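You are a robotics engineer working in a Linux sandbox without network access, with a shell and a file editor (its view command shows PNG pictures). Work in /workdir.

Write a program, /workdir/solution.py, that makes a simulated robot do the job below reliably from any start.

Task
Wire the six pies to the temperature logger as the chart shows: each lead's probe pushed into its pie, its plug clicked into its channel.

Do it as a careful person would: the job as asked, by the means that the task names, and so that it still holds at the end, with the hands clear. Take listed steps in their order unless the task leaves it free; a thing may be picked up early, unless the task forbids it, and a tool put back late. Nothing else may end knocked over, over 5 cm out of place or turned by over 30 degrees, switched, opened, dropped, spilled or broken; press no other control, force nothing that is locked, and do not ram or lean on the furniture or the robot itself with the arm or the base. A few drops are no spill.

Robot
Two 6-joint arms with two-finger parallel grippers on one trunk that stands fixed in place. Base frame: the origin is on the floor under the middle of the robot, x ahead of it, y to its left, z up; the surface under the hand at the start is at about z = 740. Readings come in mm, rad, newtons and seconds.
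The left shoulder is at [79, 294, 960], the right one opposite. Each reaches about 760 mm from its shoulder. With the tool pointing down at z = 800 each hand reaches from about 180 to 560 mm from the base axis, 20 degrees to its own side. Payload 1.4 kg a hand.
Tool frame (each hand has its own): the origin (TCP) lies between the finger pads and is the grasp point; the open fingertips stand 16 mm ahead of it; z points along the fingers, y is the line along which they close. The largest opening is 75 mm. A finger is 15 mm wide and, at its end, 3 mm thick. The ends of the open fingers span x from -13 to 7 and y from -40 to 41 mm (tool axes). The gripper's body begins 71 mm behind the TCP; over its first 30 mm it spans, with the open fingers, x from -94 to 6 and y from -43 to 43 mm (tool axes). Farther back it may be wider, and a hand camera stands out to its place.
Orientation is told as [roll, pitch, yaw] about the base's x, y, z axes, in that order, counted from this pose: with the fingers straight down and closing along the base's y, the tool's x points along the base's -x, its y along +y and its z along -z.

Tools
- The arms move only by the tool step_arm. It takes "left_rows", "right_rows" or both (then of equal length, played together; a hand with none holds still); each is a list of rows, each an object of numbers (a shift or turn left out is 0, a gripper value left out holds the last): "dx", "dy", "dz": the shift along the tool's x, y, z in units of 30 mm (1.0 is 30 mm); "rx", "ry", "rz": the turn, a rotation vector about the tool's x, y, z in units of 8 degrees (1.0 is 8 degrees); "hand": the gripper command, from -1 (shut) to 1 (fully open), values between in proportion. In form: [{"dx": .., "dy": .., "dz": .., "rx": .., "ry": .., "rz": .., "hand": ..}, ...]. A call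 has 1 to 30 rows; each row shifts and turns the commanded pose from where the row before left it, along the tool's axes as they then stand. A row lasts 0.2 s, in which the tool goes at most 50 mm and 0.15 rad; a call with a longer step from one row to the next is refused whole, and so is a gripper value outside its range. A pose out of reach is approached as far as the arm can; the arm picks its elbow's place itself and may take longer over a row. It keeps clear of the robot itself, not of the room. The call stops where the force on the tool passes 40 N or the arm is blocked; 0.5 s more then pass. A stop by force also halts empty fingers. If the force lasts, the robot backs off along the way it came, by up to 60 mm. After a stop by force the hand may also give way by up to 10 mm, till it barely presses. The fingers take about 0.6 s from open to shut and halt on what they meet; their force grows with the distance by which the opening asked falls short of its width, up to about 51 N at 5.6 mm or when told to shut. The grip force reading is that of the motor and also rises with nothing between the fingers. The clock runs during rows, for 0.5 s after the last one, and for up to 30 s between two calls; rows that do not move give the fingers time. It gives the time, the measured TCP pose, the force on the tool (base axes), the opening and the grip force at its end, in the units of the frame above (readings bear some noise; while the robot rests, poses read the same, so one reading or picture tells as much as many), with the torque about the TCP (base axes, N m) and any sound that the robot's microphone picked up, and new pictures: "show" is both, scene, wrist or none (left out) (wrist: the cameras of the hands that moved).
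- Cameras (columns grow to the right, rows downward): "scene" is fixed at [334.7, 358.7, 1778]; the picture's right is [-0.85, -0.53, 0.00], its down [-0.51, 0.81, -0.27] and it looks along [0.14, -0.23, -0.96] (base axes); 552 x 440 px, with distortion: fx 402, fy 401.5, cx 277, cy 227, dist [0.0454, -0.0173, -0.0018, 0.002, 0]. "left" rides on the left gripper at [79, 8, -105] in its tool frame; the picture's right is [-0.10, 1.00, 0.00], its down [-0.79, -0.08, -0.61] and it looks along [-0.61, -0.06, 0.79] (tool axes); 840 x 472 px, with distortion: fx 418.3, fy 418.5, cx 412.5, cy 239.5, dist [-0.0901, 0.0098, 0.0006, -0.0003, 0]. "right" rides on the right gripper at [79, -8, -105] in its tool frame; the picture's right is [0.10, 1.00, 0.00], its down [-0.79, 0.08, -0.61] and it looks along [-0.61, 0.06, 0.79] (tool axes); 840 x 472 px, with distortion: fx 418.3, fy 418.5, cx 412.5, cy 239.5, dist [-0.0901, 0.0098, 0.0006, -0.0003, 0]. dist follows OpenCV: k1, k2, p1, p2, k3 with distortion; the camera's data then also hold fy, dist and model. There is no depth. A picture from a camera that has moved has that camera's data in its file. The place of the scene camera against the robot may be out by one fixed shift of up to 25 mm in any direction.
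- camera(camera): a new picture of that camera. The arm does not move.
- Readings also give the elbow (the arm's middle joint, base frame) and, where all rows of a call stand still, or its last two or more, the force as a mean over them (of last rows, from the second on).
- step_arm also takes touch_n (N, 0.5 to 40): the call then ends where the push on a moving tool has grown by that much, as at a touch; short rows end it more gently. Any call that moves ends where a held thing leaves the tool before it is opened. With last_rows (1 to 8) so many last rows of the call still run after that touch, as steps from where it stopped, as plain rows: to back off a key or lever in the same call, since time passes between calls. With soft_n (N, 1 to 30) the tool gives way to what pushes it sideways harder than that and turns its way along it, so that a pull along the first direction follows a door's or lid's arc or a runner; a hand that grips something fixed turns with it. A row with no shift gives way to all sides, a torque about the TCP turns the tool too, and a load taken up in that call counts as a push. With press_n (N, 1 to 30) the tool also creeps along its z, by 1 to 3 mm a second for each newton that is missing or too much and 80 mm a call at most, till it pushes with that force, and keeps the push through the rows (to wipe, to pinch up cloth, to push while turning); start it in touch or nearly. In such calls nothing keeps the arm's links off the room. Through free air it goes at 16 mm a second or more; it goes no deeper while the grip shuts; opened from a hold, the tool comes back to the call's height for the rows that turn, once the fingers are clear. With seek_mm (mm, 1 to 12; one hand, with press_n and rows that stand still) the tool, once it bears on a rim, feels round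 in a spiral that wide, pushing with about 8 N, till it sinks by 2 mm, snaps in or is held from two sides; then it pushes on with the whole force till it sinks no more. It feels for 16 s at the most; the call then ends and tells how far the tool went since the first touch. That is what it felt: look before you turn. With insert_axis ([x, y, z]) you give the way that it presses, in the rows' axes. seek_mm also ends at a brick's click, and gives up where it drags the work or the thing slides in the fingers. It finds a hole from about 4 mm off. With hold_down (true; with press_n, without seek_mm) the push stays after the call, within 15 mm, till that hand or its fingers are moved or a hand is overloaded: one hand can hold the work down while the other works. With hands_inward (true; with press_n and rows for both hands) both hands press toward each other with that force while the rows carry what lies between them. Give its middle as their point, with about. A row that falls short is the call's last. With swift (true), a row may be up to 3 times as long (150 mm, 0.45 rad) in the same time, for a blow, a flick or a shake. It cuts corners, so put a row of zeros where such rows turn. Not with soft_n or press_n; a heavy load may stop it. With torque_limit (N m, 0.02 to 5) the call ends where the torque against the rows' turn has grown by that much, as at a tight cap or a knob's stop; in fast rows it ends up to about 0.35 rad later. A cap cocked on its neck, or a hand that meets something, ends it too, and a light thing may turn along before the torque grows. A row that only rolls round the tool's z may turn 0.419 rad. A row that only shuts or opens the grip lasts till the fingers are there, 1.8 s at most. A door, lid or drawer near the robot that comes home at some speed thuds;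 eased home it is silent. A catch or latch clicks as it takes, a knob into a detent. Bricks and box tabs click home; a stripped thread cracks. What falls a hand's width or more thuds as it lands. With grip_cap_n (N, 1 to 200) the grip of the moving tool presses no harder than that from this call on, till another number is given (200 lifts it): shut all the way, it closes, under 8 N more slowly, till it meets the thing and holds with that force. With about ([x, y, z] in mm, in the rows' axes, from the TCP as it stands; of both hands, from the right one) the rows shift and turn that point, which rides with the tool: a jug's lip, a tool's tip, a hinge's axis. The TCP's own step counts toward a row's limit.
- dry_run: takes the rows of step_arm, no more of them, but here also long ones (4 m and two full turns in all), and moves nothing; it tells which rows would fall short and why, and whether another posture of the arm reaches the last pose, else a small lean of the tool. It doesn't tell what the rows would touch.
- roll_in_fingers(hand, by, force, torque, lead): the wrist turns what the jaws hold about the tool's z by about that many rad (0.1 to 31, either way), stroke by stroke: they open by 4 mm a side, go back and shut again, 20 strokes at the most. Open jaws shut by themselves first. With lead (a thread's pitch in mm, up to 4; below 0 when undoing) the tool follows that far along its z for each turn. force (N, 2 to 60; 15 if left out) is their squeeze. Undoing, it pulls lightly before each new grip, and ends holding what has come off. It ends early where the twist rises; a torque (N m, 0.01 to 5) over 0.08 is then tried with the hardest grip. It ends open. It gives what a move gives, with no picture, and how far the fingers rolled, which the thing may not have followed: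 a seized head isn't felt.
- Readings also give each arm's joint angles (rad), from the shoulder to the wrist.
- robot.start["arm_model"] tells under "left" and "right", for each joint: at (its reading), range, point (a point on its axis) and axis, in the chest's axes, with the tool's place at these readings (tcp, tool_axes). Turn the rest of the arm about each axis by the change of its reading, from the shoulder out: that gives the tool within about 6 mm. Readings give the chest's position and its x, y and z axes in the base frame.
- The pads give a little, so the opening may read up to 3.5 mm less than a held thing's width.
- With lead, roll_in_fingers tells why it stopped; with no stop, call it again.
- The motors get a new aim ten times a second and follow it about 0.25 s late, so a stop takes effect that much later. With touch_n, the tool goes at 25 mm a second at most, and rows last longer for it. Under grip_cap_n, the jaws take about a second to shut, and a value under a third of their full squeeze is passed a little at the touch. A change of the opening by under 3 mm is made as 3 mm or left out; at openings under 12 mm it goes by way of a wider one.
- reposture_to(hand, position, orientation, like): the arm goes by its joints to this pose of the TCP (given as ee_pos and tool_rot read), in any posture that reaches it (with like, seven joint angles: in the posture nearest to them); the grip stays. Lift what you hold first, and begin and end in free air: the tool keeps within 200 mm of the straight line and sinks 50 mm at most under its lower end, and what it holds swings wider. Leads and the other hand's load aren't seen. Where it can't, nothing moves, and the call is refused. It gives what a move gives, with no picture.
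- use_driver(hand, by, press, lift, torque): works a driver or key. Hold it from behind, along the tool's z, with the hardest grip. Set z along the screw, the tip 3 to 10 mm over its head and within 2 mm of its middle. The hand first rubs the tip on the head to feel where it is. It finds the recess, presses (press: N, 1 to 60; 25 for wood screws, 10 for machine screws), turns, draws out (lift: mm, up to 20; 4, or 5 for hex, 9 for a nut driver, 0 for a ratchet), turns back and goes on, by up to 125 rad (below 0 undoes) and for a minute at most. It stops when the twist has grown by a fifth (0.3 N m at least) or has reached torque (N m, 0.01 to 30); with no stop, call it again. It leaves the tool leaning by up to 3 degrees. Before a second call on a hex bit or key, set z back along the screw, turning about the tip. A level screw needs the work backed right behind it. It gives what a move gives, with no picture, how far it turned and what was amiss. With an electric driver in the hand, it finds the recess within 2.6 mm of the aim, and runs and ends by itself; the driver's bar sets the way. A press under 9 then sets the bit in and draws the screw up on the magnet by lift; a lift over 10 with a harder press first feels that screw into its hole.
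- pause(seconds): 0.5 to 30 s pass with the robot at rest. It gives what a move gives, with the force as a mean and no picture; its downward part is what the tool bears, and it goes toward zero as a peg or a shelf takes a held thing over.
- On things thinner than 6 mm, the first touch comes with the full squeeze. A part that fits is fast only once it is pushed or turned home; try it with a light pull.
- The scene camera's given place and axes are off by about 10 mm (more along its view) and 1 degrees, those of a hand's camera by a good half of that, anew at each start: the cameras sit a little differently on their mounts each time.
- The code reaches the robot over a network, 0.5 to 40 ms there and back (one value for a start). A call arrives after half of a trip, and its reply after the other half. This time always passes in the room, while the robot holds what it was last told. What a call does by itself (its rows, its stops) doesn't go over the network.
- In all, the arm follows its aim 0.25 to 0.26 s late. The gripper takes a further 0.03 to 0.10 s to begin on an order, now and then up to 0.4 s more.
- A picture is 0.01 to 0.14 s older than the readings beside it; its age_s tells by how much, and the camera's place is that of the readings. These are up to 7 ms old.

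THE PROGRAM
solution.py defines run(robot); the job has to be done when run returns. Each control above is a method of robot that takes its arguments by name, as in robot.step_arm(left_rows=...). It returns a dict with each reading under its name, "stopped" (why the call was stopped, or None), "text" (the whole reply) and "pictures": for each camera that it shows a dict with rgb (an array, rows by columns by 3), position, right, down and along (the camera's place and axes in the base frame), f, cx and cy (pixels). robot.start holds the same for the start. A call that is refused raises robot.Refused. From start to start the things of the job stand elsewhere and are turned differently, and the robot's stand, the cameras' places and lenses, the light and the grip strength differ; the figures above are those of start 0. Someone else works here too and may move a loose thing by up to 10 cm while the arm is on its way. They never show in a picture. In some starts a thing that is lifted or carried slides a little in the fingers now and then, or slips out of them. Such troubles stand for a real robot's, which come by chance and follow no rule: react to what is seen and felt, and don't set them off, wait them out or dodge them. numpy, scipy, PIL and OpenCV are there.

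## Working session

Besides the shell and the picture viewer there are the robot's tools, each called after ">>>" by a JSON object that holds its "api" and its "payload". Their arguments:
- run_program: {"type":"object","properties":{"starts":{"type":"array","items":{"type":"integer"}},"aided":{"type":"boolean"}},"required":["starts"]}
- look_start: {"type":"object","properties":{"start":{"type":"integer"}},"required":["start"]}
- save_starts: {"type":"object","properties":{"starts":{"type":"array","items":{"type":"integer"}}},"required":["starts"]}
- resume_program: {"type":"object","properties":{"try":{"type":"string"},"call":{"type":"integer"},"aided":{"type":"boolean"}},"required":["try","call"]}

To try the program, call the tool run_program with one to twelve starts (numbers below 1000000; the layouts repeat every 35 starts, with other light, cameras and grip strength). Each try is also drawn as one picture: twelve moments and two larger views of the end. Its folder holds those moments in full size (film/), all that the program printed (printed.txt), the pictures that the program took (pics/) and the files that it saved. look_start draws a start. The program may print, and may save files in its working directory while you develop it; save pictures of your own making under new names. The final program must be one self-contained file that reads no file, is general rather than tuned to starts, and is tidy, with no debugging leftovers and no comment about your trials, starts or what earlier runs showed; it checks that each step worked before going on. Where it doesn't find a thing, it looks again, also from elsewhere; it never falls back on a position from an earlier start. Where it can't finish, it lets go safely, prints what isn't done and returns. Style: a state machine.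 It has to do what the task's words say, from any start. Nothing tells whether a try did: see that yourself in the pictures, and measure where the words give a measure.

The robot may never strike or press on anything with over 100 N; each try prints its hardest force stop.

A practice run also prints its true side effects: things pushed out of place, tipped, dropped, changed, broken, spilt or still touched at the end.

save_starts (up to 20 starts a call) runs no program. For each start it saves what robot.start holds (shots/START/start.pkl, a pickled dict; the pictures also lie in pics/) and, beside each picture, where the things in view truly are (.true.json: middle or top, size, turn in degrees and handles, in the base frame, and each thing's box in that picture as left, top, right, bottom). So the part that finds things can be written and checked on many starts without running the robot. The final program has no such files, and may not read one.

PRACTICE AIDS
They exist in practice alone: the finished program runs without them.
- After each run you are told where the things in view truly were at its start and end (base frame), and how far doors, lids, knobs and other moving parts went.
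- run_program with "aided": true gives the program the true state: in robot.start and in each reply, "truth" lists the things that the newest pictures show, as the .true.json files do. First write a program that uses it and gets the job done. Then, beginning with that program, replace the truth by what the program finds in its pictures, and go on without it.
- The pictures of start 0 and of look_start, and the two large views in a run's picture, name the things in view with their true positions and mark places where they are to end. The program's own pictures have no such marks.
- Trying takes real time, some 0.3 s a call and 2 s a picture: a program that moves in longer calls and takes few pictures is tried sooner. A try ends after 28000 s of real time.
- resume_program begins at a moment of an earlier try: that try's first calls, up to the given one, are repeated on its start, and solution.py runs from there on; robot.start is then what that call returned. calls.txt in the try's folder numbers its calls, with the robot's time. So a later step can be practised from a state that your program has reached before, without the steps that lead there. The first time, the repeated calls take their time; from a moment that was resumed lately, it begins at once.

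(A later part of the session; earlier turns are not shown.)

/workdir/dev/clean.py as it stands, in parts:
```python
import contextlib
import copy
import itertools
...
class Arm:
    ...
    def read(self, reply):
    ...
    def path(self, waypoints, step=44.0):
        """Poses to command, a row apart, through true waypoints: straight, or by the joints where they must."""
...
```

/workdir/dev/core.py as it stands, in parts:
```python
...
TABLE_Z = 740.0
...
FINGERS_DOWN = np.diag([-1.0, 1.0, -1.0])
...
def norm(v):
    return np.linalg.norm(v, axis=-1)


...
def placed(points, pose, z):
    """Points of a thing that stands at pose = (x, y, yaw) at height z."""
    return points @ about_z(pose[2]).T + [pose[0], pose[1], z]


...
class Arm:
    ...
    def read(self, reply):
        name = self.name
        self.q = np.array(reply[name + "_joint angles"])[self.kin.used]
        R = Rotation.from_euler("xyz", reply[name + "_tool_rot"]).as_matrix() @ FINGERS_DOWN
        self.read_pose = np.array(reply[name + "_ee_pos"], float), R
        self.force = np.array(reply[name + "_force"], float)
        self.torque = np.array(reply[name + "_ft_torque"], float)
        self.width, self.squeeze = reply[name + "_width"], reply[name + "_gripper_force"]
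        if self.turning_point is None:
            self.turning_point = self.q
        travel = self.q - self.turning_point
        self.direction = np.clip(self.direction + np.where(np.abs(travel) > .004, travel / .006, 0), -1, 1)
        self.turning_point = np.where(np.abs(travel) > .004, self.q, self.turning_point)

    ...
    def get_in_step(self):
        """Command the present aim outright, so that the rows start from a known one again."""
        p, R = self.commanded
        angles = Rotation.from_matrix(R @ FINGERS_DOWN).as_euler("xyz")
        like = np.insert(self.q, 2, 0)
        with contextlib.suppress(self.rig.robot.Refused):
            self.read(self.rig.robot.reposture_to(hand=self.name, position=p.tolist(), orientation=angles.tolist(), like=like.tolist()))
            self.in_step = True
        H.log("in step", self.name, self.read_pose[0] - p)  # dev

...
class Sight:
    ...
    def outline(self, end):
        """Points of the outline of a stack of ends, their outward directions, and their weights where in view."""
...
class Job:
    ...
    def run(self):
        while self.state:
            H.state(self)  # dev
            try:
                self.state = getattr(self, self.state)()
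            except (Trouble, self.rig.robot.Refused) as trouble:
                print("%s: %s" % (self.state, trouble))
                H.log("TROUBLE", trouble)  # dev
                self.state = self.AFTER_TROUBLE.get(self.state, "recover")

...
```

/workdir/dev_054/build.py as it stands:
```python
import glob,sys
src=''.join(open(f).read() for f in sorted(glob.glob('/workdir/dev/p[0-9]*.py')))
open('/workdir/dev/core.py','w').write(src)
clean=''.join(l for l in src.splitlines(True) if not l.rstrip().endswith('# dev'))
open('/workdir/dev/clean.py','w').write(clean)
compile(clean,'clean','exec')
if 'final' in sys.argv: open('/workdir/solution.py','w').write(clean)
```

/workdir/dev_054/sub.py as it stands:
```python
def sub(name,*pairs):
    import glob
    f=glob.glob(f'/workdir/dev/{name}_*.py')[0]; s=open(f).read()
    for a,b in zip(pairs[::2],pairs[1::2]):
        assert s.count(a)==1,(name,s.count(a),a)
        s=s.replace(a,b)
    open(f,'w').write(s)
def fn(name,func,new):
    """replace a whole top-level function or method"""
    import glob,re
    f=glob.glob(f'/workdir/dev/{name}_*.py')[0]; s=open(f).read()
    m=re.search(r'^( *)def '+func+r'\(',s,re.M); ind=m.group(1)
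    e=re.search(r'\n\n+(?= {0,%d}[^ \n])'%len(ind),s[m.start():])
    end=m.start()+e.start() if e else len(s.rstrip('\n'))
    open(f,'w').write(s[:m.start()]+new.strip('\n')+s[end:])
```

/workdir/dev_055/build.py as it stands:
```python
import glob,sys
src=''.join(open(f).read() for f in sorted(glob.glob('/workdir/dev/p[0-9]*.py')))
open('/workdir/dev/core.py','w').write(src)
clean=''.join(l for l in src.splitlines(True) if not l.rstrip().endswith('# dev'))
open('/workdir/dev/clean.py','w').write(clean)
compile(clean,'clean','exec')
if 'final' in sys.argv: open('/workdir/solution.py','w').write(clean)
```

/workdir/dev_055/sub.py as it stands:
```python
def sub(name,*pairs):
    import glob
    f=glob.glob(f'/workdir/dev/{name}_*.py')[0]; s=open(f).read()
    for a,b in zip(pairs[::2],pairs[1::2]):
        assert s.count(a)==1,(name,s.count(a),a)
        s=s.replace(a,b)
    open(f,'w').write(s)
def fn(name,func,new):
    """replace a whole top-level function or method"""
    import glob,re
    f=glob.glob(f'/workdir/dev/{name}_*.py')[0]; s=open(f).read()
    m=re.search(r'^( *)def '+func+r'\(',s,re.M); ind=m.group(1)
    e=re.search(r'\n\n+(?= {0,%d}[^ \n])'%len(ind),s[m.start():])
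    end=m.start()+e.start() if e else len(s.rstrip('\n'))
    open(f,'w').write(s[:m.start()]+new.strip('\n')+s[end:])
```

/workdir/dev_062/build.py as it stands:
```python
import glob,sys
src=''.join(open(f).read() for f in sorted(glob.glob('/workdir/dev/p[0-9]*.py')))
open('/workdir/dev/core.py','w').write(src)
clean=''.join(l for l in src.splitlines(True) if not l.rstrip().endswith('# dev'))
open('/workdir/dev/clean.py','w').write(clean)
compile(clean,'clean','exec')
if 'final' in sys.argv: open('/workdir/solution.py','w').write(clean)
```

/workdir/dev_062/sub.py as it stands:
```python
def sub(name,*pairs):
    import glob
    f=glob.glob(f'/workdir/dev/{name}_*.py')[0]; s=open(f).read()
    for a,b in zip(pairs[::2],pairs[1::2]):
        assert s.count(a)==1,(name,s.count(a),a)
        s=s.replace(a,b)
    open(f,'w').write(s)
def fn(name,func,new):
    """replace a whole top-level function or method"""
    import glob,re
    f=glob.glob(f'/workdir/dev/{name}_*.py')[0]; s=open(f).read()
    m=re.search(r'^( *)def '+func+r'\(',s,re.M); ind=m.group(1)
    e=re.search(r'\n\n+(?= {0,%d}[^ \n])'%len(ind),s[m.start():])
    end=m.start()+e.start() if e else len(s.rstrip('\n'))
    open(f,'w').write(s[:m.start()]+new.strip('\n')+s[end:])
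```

```bash
cd /workdir; cat dev/p5_pick.py
```

```text
# ---------------------------------------------------------------- finding and picking up an end

GRIP = np.array([0, 0, 16 - BODY_RADIUS])        # where the axis of a held end passes between the pads
LIGHT_GRIP, FULL_GRIP = 3, 200
RELEASE_OPENING = 22
MOST_PUSHED = 44                                 # how far from its place the tin or the logger may be slid to make room
SEEMS_FARTHER = 2.0                              # by how much blur makes a held end look too far from the camera


def holding(arm):
    return 8.5 < arm.width < 13.5


def hand_points(width):
    """Points all over a gripper and its camera, in the tool frame."""
    parts = hand_parts(width) + [box_corners((58, -25, -130), (100, 25, -90))]
    share = np.linspace(0, .5, 4)[:, None, None, None]
    points = np.vstack([(share * part[:, None] + (1 - share) * part[None]).reshape(-1, 3) for part in parts])
    return points[np.unique(np.round(points / 4), axis=0, return_index=True)[1]]


def hand_clearance(rig, p, R, opening):
    return rig.clearance(p[..., None, :] + hand_points(opening) @ inverse(R)).min(-1)


def runs_underneath(rig, sight, end):
    """Whether the lead is seen to run straight from this end to the logger, on a course that goes well under it."""
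    pose, low, high = rig.boxes()[2]
    back = BODY_LENGTH[end.kind] + np.arange(0, 190, 10)
    strand = (end.along(-back) - np.r_[pose[:2], 0]) @ about_z(pose[2])
    distance = box_distance(strand[:, :2], low[:2], high[:2])
    edge = back[np.argmax(distance < 12)]
    lead = sight.band(end, sight.own, -edge, 30 - edge, np.arange(-5, 6))
    H.log("underneath", round(-distance.min()), len(lead) and lead.max(1).mean())  # dev
    return end.sure and distance.min() < -8 and len(lead) > 0 and lead.max(1).mean() > .7


def ends_in_view(rig, arm, colour, kinds, middle, half, thorough):
    """The ends in a patch; if thorough, also those that hang in a lead or lie hard by the tin or the logger."""
    furniture = [placed(box_corners(low, high), pose, 0) for pose, low, high in rig.boxes()]
    if thorough:
        tops = [corners[1::2] for corners in furniture[:3]]
        furniture[:3] = [.85 * top + .15 * top.mean(0) for top in tops]
    standing = [box_corners(hole - 12, hole + [12, 12, 55]) for hole in rig.holes[list(rig.standing)]]
    view = arm.look()
    sight = Sight(view, colour, furniture + standing + own_hand(view))
    ends = lying_ends(sight, kinds, middle, half, thorough)
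    hooked = len(ends) > 1 and any(runs_underneath(rig, sight, end) for end in ends[:2])
    for end in ends:
        end.hooked = hooked
    H.log("ends", colour, *[f"| {e.kind} {e.middle} {heading(-e.axis):.0f} q{e.quality:.2f} s{e.score:.2f} l{e.lead:.2f} f{e.filled:.2f} {e.sure}" for e in ends])  # dev
    H.draw(view, ends, "ends", sc=1)  # dev
    return ends


def off_the_tops(rig, end):
    return min(top.distance(end.middle) for top in rig.tops)


def credible(rig, colour, end):
    """Whether an end is too clear to be a shadow or a corner; black and white ones abound at the tin and the logger."""
    quality, filled = (.5 if colour in TINTS else .62, .92) if off_the_tops(rig, end) < 5 else (.4, .6)
    return end.score > .7 and end.quality > quality and end.filled > max(filled, 1.2 - end.quality)


def close_viewpoint(rig, arm, end):
    """A pose from which an end is seen well, and is hidden neither by the tin's rim nor by the robot's frame."""
    yaw = np.clip((heading(end.axis) + 90) % 180 - 90, -60, 60)
    tilt = np.interp(end.middle[0], (250, 310), (-12, 0))
    outward = np.interp(off_the_tops(rig, end), (-15, 30), (45, 0))
    return viewpoint(arm, end.middle, 280, yaw, tilt, 8, outward * np.cos(np.radians(yaw)) ** 2)


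def seek(rig, arm, colour, kinds, hint):
    """Look the table over, beginning at hint, for an end of the first of the kinds that still lie on it."""
    near, *places = (np.array([x, rig.tin[1] + arm.side * y, AXIS_Z]) for x, y in
                     ((280, 260), (370, 220), (380, 340), (490, 270), (470, 420), (300, 420), (250, 180), (540, 180)))
    places.sort(key=lambda place: norm(place - hint) + 1e3 * (norm(place - hint) < 60))
    doubtful, decoys, clear = [], [], lambda end: credible(rig, colour, end)
    for count, place in enumerate([hint, places[0], near, places[1], hint, near] + places):
        arm.move(viewpoint(arm, place, 330, 0, np.interp(place[0], (270, 330), (-12, 0)), ahead=3), opening=FULL_OPENING)
        ends = ends_in_view(rig, arm, colour, kinds, place, (200, 250), count > 3)
        ends = [end for end in ends if end.kind == kinds[0] or not end.sure]
        ends = [end for end in ends if clear(end) or sum(norm(end.middle - decoy) < 25 for decoy in decoys) < 2]
        for end in sorted(ends, key=lambda end: end.kind != kinds[0])[:2]:
            arm.move(close_viewpoint(rig, arm, end))
            closer = ends_in_view(rig, arm, colour, kinds, end.middle, (75, 75), count > 3 or off_the_tops(rig, end) < 30)
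            decoys.append(end.middle)
            settled = any(clear(close) and close.sure and norm(close.middle - end.middle) < 25 for close in closer)
            for close in filter(clear, closer if settled else closer + [end]):
                if close.kind == kinds[0]:
                    alike = [other for other in doubtful if norm(other.tip - close.tip) < 12]
                    if close.sure and (close is not end or end.score > 1) or len(alike) > 1:
                        return close
                    doubtful.append(close)
    if not doubtful:
        raise Trouble("the %s %s is not found" % (colour, kinds[0]))
    return max(doubtful, key=lambda end: end.score + end.lead)


def grasp_pose(end, tilt, roll, height=0.0, aside=0.0):
    R = rot(np.multiply.outer(np.radians(roll), end.axis)) @ leaning(heading(-end.axis), tilt)
    return end.grip + R @ ([0, aside, -height] - GRIP), R


def grasps(rig, arm, end):
    """Tilts and rolls with which the hand may take a lying end, the best first, and its gaps from tin and logger."""
    leans = np.array(list(itertools.product((0, 8, 16, 24, 32, 40, -10), range(-28, 29, 7))), float)
    leans = leans[leans[:, 0] < angle_between(end.axis, UP) - 65]
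    tilt, roll = leans.T
    room = np.minimum(*(arm.room(*grasp_pose(end, tilt, roll, height)) for height in (-8, 50)))
    gap = hand_clearance(rig, *grasp_pose(end, tilt, roll, 0 if end.hangs else -end.lifted), 22)
    cost = np.abs(roll) + .4 * np.abs(tilt) + 5 * np.maximum(0, 5 - gap) + 200 * np.maximum(0, .1 - room) + 1e3 * (room < .01)
    H.log("grasp plan", *[f"{leans[k]} gap {gap[k]:.0f} room {room[k]:.2f} cost {cost[k]:.0f}" for k in np.argsort(cost)[:1]])  # dev
    return [(leans[k], gap[k]) for k in np.argsort(cost)[:12] if cost[k] < 115 and gap[k] > -8]


def leeway(arm, top):
    """How much farther the tin or the logger may be slid away from an arm's side."""
    ahead, leftward, _ = top.local(np.r_[top.first_place, 0])
    return np.sqrt(max(MOST_PUSHED ** 2 - ahead ** 2, 0)) - arm.side * leftward


def in_the_way(rig, arm, end):
    """The tin or logger whose side leaves the hand too little room at an end, if it may be pushed away from it."""
    top = min(rig.tops, key=lambda top: top.distance(end.grip))
    beside = top.distance(end.grip) < 40 and arm.side * top.local(end.grip)[1] > 90
    may_go = top.pushes < 3 and leeway(arm, top) > 10 and not end.hangs
    return top if beside and may_go and all(gap < -2 for _, gap in grasps(rig, arm, end)) else None


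def push_aside(arm, top, end):
    """Slide the tin or the logger a little away from an end at its side, with the flank of the shut fingers."""
    distance = min(np.clip(38 - top.distance(end.grip), 20, 44), leeway(arm, top))
    forward, leftward, _ = about_z(top.pose[2]).T
    way, middle = -arm.side * leftward, np.mean(top.outline[:2])
    x = top.local(end.grip)[0] - middle
    edge = placed(np.array([middle + np.clip(x - 28 * np.sign(x), -25, 25), arm.side * top.outline[3], 0]), top.pose, TABLE_Z + 35)
    R = rot(-arm.side * np.radians(22) * forward) @ leaning(top.pose[2], 0)
    lowered = nearest_in_reach(arm, edge - 20 * way, R, (edge - 20 * way, R @ about_y(-35)))
    arm.move(nearest_in_reach(arm, lowered[0] + 110 * UP - 35 * way, lowered[1], lowered), opening=0)
    arm.move(lowered, step=22)
    arm.settle(*lowered, tolerance=1.5)
    p, R = arm.read_pose
    pushed = lambda: (arm.read_pose[0] - p) @ way - 14
    for force in np.arange(0, 15, 1.5):
        arm.press((p + min(14 + 4 * force, 14 + distance) * way, R), [force * way] * 3)
        H.log("push aside", force, f"{pushed():.1f} of {distance:.0f}", arm.read_pose[0] - p, arm.force)  # dev
        if pushed() > distance - 4:
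            break
    top.pushes += 1
    setattr(arm.rig, top.name, top.pose + max(pushed(), 0) * way)
    arm.press((p, R), np.zeros((2, 3)))


def refit(view, colour, end, spans, table=None, afresh=False):
    """A lying end as a new picture shows it, and that picture's Sight.

    table is the table's height, once it has been felt; afresh says that the end may have any pitch."""
    sight = Sight(view, colour, own_hand(view))
    lying = end.kind, view.on_plane(view.project(end.middle), (table or TABLE_Z) + BODY_RADIUS), heading(end.axis)
    place = level_end(*lying)
    found = sight.refine(place, sight.search(place, spans)[0], np.full(3, 9.0))
    was_pitched = end.axis[2] < 0
    if found.quality < .82 and (was_pitched or table is None):
        if afresh:
            ray = end.middle - end.eye
            place = pitched_end(end.kind, end.eye + ray * (AXIS_Z - end.eye[2]) / ray[2], heading(end.axis), end.eye, 33)
        else:
            place = pitched_end(*lying, view.pos, max(18, angle_between(end.axis, UP) - 90))
        pitched = sight.refine(place, sight.search(place, spans + (4 if afresh else 2,))[0], np.full(4, 9.0))
        H.log(f"level q{found.quality:.2f} pitched {-pitched.axis[2] * 57:.0f} q{pitched.quality:.2f}")  # dev
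        pitched.pitchedness = pitched.quality - found.quality + .7 * end.pitchedness
        if pitched.axis[2] < -.12 and pitched.pitchedness > .06:
            found = pitched
    H.log("refit", found.middle - end.middle, f"{heading(-found.axis):.1f} q{found.quality:.2f} seen{found.seen:.2f}")  # dev
    H.draw(view, [found], "refit", 100)  # dev
    if found.quality < .25:
        raise Trouble("the %s %s has moved" % (colour, end.kind))
    return found, sight


def bare_beside(sight, end):
    """How far the table is bare on either side of the place where a lying end is gripped."""
    across, reaches = np.arange(7.5, 19), []
    for sign in (-1, 1):
        points = end.grip + np.arange(-5, 8)[:, None, None] * end.axis + sign * across[:, None] * np.cross(end.axis, UP)
        points[..., 2] = AXIS_Z - 1
        clutter = sight.view.sample(points, (1 - sight.bare) * sight.shown)[0].mean(0)
        reaches.append(across[np.argmax(np.r_[clutter[:-1] > .3, True])])
    return np.array(reaches)


def in_hand(view, colour, held, spans, spread, trust=0.0, known=None, least=.2):
    """The held end, in the tool frame, as its hand's camera shows it with at least some quality.

    Its size tells its distance only roughly, so that gets the given trust. For the rest the end
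    keeps its expected distance or, if a known direction is given, its expected place along that."""
    view = in_tool_frame(view)
    sight, place = Sight(view, colour, own_hand(view)), near_held(End(held.kind, held.front + held.seeming, held.axis))
    found = sight.refine(place, sight.search(place, spans)[0], np.array(spread))
    H.draw(view, [found], "hand", 100)  # dev
    if not holding(view) or found.quality < least:
        raise Trouble("the %s %s is not in the fingers" % (colour, held.kind))
    found.gain = found.quality - sight.quality(place(np.zeros((1, 5))))[0][0]
    ray = unit(found.tip - view.pos)
    known = ray if known is None else known
    farther = (found.grip - held.grip) @ known / (ray @ known)
    found.seeming = ray * ((1 - trust) * farther + trust * SEEMS_FARTHER)
    found.front = found.front - found.seeming
    H.log("in hand", found.grip, f"swing {swing_of(found):.1f} skew {found.axis[1] * 57:.1f} farther {farther:.1f} q{found.quality:.2f} gain{found.gain:.2f} seen{found.seen:.2f} w{view.width} needle {sight.needle(found, 17, 30):.2f}")  # dev
    return found


def in_hand_again(view, colour, held):
    """The held end as it was known, unless a new picture shows clearly that it has slipped."""
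    found = in_hand(view, colour, held, (4, 2, 1, 0, 1), (4, 2.5, 2, .7, 2), least=-1)
    H.log("slipped" if found.gain > .08 + max(held.quality - found.quality, 0) else "as before", found.tip - held.tip)  # dev
    return found if found.gain > .08 + max(held.quality - found.quality, 0) else held


def swung_as_seen(view, colour, held):
    """A held probe over its pie. If it has swung in the fingers, that hardly shows on its body, but its needle looks longer."""
    view, held = in_tool_frame(view), copy.copy(held)
    seeming = End(held.kind, held.front + held.seeming, held.axis)
    excess = Sight(view, colour, own_hand(view)).needle_length(seeming) - PIN_LENGTH["probe"]
    if excess > 3:
        shift = min(excess * np.tan(np.arccos(unit(seeming.tip - view.pos) @ held.axis)), 10)
        axis = about_y(np.degrees(shift / norm(held.tip - held.grip))) @ held.axis
        held.front, held.axis = held.grip + GRIP_TO_FRONT["probe"] * axis, axis
        H.log("SWUNG", excess, f"{swing_of(held):.1f}")  # dev
    return held


def lower_to_table(arm, p, R, depths):
    """Go down along the fingers past a pose until they bear on the table; its height by the arm's reckoning."""
    for depth in depths:
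        if arm.nudge(p + depth * R[:, 2], R, free=depth < 0)["stopped"] or arm.force[2] > 22:
            raise Trouble("something is in the %s hand's way" % arm.name)
        if depth > 0 and arm.pose[0][2] - p[2] + depth > 2 and arm.force[2] > 1.5:
            break
    p, R = arm.pose
    return p[2] + np.min(np.vstack(hand_parts(arm.width)[:2]) @ R[2])


def approach(rig, arm, colour, end):
    """Bring the hand over a lying end; the end, the hand's lean, and how far the table is bare beside it."""
    for _ in range(2):
        reached = lambda lean: arm.reaches(*(grasp_pose(end, *lean, height) for height in (50, -12)))
        lean = next((lean for lean, _ in grasps(rig, arm, end) if reached(lean)), None)
        if lean is None:
            raise Trouble("the %s %s lies where the hand cannot take it" % (colour, end.kind))
        (p, R), lifted = grasp_pose(end, *lean, 50), end.lifted
        above = np.r_[p[:2], max(p[2], arm.pose[0][2] - 25)]
        arm.move(*(nearest_in_reach(arm, point, R, (p, R)) for point in (above, p + 14 * end.axis)), opening=34)
        end, sight = refit(arm.look(), colour, end, (8, 8, 2), afresh=True)
        if not end.hangs or end.lifted < lifted + 6:
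            break
    return end, lean, np.full(2, 18.0) if end.hangs else bare_beside(sight, end)


def pick(arm, colour, end, lean, bare):
    """Take a lying end by the rear of its body, just off the table; the end in the tool frame."""
    gaps = np.clip(bare - 5, 4.5, 11)
    gaps = np.maximum(gaps, np.minimum(bare - 5, 20 - gaps[::-1]))
    aside, slack = (gaps[1] - gaps[0]) / 2, np.clip(gaps.min() - 7, 1.5, 3)
    over = lambda height: grasp_pose(end, *lean, height, aside)
    H.log("landing", bare, gaps)  # dev
    arm.move(over(14), step=15, opening=max(gaps.sum(), 14))
    if arm.pose[0][2] > over(14)[0][2] + 12:
        raise Trouble("something is in the %s hand's way" % arm.name)
    end = refit(arm.look(), colour, end, (3, 3, 1))[0]
    arm.nudge(*over(9))
    depths = (-3, 3, 7, 11)
    for again in () if end.hangs else (True, True, False):
        table = lower_to_table(arm, *over(-end.lifted), depths)
        end = refit(arm.look(), colour, end, (4, 4, 1), table)[0]
        p, R = arm.pose
        miss = (end.grip - p) @ R - GRIP + [0, aside, 0]
        H.log("at table", miss, f"table {table:.1f} lifted {end.lifted:.1f}")  # dev
        if not again or end.lifted > 3 or abs(miss[0]) < 1.5 and abs(miss[1]) < slack + 1:
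            break
        arm.nudge(*over(2 + max(miss[2], 0)), free=False)
        depths = (3, 7)
    if end.lifted > 3:
        arm.settle(*over(0), tolerance=1.2, rounds=2)
    p, R = arm.pose
    arm.stay(opening=0, grip_cap_n=FULL_GRIP)
    H.log("gripped", arm.width)  # dev
    if not holding(arm):
        raise Trouble("the fingers did not close on the %s %s alone" % (colour, end.kind))
    axis = unit(end.axis @ R * [1, 0, 1])
    if arm.move(over(20), step=20, contact=True)["stopped"]:
        arm.move(over(20), step=20)
    return End(end.kind, (end.grip - p) @ R * [1, 0, 1] + GRIP_TO_FRONT[end.kind] * axis, axis)


def lift(arm, colour, held):
    """Raise the held end; the end in the tool frame, as the hand's camera then shows it."""
    p, R = arm.pose
    arm.move(nearest_in_reach(arm, np.r_[p[:2], TABLE_Z + 106], R, home_pose(arm)), step=20)
    return in_hand(arm.look(), colour, held, (6, 0, 1, 0, 1), (9, 2, 2, .5, 2), known=unit(np.cross(held.axis, [0, 1, 0])))


def set_down(rig, arm, held, near):
    """Lay the held end on open table near a place, letting it swing level about its tip in a light grip."""
    spots = near * [1, 1, 0] + np.array([[x, arm.side * y, TABLE_Z] for x in range(-60, 121, 30) for y in range(-60, 121, 30)])
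    cost = norm(spots - near) + 4 * np.maximum(75 - rig.clearance(spots), 0) + 4 * np.maximum(rig.tin[0] - 30 - spots[:, 0], 0)
    spot = spots[cost.argmin()]
    tilts = np.clip(swing_of(held) - 90, -15, 0) + np.arange(0, 41, 10)
    Rs = leaning(heading(spot - arm.base) / 2, tilts)
    k = np.argmax(np.minimum(arm.room(spot + 90 * UP, Rs), arm.room(spot, Rs)) > .04)
    R, level = Rs[k], swung(held, 90 + tilts[k])
    tip = spot + R @ (level.tip - level.grip)
    p = tip - R @ held.tip
    above = nearest_in_reach(arm, np.r_[p[:2], 900], R, home_pose(arm))
    arm.move(above, (np.r_[p[:2], max(p[2], TABLE_Z + 16) + 20], R))
    arm.stay(opening=0, grip_cap_n=LIGHT_GRIP)
    for share in np.linspace(0, 1, 6):
        end = swung(held, swing_of(held) + share * (swing_of(level) - swing_of(held)))
        p = tip - R @ end.tip
        arm.nudge(np.r_[p[:2], max(p[2], TABLE_Z + 16)], R, free=False)
        if arm.force[2] > 9:
            break
    arm.relax()
    arm.stay(2, opening=RELEASE_OPENING)
    arm.move((arm.pose[0] + 30 * UP, R), above, step=25)
```

```bash
cd /workdir; cat > tmp/e.py <<'EOF'
import sys; sys.path.insert(0,'/workdir/dev')
from sub import *
sub('p1','''import contextlib
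''','''"""Wire six pies to the temperature logger as its chart shows.

The hands' cameras find the holes of the pies and of the logger, and both arms are calibrated on them.
Each probe and plug is then found by its colour, picked up, swung upright with the other hand, led into
its hole by sight and touch, and pushed until it is heard to snap in. The state machine is Job, at the end.
"""
import contextlib
''')
EOF
python3 tmp/e.py; python3 dev/build.py; awk 'length>130 {print FILENAME": "FNR": "length}' dev/clean.py | wc -l; awk 'length>130' dev/clean.py; wc -l dev/clean.py
cat > tmp/unused.py <<'EOF'
import ast,re,collections
s=open('/workdir/dev/clean.py').read(); t=ast.parse(s)
names=collections.Counter(re.findall(r'[A-Za-z_]\w*',s))
for n in ast.walk(t):
    if isinstance(n,(ast.FunctionDef,ast.ClassDef)) and names[n.name]<2: print('unused def',n.name)
for n in t.body:
    if isinstance(n,ast.Assign):
        for x in ast.walk(n):
            if isinstance(x,ast.Name) and isinstance(x.ctx,ast.Store) and names[x.id]<2: print('unused const',x.id)
st={x.attr for x in ast.walk(t) if isinstance(x,ast.Attribute) and isinstance(x.ctx,ast.Store)}
ld={x.attr for x in ast.walk(t) if isinstance(x,ast.Attribute) and isinstance(x.ctx,ast.Load)}
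print('attrs never read',st-ld)
for f in ast.walk(t):
    if isinstance(f,ast.FunctionDef):
        S={x.id for x in ast.walk(f) if isinstance(x,ast.Name) and isinstance(x.ctx,ast.Store)}|{a.arg for a in f.args.args}
        L={x.id for x in ast.walk(f) if isinstance(x,ast.Name) and isinstance(x.ctx,ast.Load)}
        if S-L-{'_','self'}: print(f.name,'unused locals',S-L-{'_','self'})
import builtins
allS={x.id for x in ast.walk(t) if isinstance(x,ast.Name) and isinstance(x.ctx,ast.Store)}|{x.arg for x in ast.walk(t) if isinstance(x,ast.arg)}|{x.name for x in ast.walk(t) if isinstance(x,(ast.FunctionDef,ast.ClassDef,ast.ExceptHandler))}|{(a.asname or a.name) for x in ast.walk(t) if isinstance(x,(ast.Import,ast.ImportFrom)) for a in x.names}
print('undefined',{x.id for x in ast.walk(t) if isinstance(x,ast.Name)}-allS-set(dir(builtins)))
EOF
python3 tmp/unused.py
```

```text
3
            self.read(self.rig.robot.reposture_to(hand=self.name, position=p.tolist(), orientation=angles.tolist(), like=like.tolist()))
    edge = placed(np.array([middle + np.clip(x - 28 * np.sign(x), -25, 25), arm.side * top.outline[3], 0]), top.pose, TABLE_Z + 35)
        ridge = np.clip(np.sum((middle - left) * (middle - right), -1), 0, np.minimum(norm(middle - left), norm(middle - right)) ** 2)
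2357 dev/clean.py
unused def __str__
attrs never read {'torque'}
undefined set()
```

```bash
cd /workdir; cat > tmp/e.py <<'EOF'
import sys; sys.path.insert(0,'/workdir/dev')
from sub import *
sub('p2','''        angles = Rotation.from_matrix(R @ FINGERS_DOWN).as_euler("xyz")
        like = np.insert(self.q, 2, 0)
''','''        angles = Rotation.from_matrix(R @ FINGERS_DOWN).as_euler("xyz").tolist()
        like = np.insert(self.q, 2, 0).tolist()
''','orientation=angles.tolist(), like=like.tolist()))','orientation=angles, like=like))',
'''"_ft_torque"], float)''','''"_ft_torque"], float)  # dev''')
sub('p5','''    edge = placed(np.array([middle + np.clip(x - 28 * np.sign(x), -25, 25), arm.side * top.outline[3], 0]), top.pose, TABLE_Z + 35)
''','''    x = middle + np.clip(x - 28 * np.sign(x), -25, 25)
    edge = placed(np.array([x, arm.side * top.outline[3], 0]), top.pose, TABLE_Z + 35)
''')
sub('p6','''        ridge = np.clip(np.sum((middle - left) * (middle - right), -1), 0, np.minimum(norm(middle - left), norm(middle - right)) ** 2)
''','''        left, right = middle - left, middle - right
        ridge = np.clip(np.sum(left * right, -1), 0, np.minimum(norm(left), norm(right)) ** 2)
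''')
sub('p8','''            except (Trouble, self.rig.robot.Refused) as trouble:''','''            except (Trouble, self.rig.robot.Refused, ValueError) as trouble:     # ValueError: a fit has broken down''')
EOF
python3 tmp/e.py; python3 dev/build.py final; python3 tmp/unused.py; grep -n "H\.\|harness" solution.py | head; python3 -c "import sys; sys.path.insert(0,'/workdir'); import solution"; cp solution.py tmp/final_064.py
```

```text
unused def __str__
attrs never read set()
undefined set()
729:GRIP_TO_FRONT = {kind: length - 3.2 for kind, length in BODY_LENGTH.items()}
```

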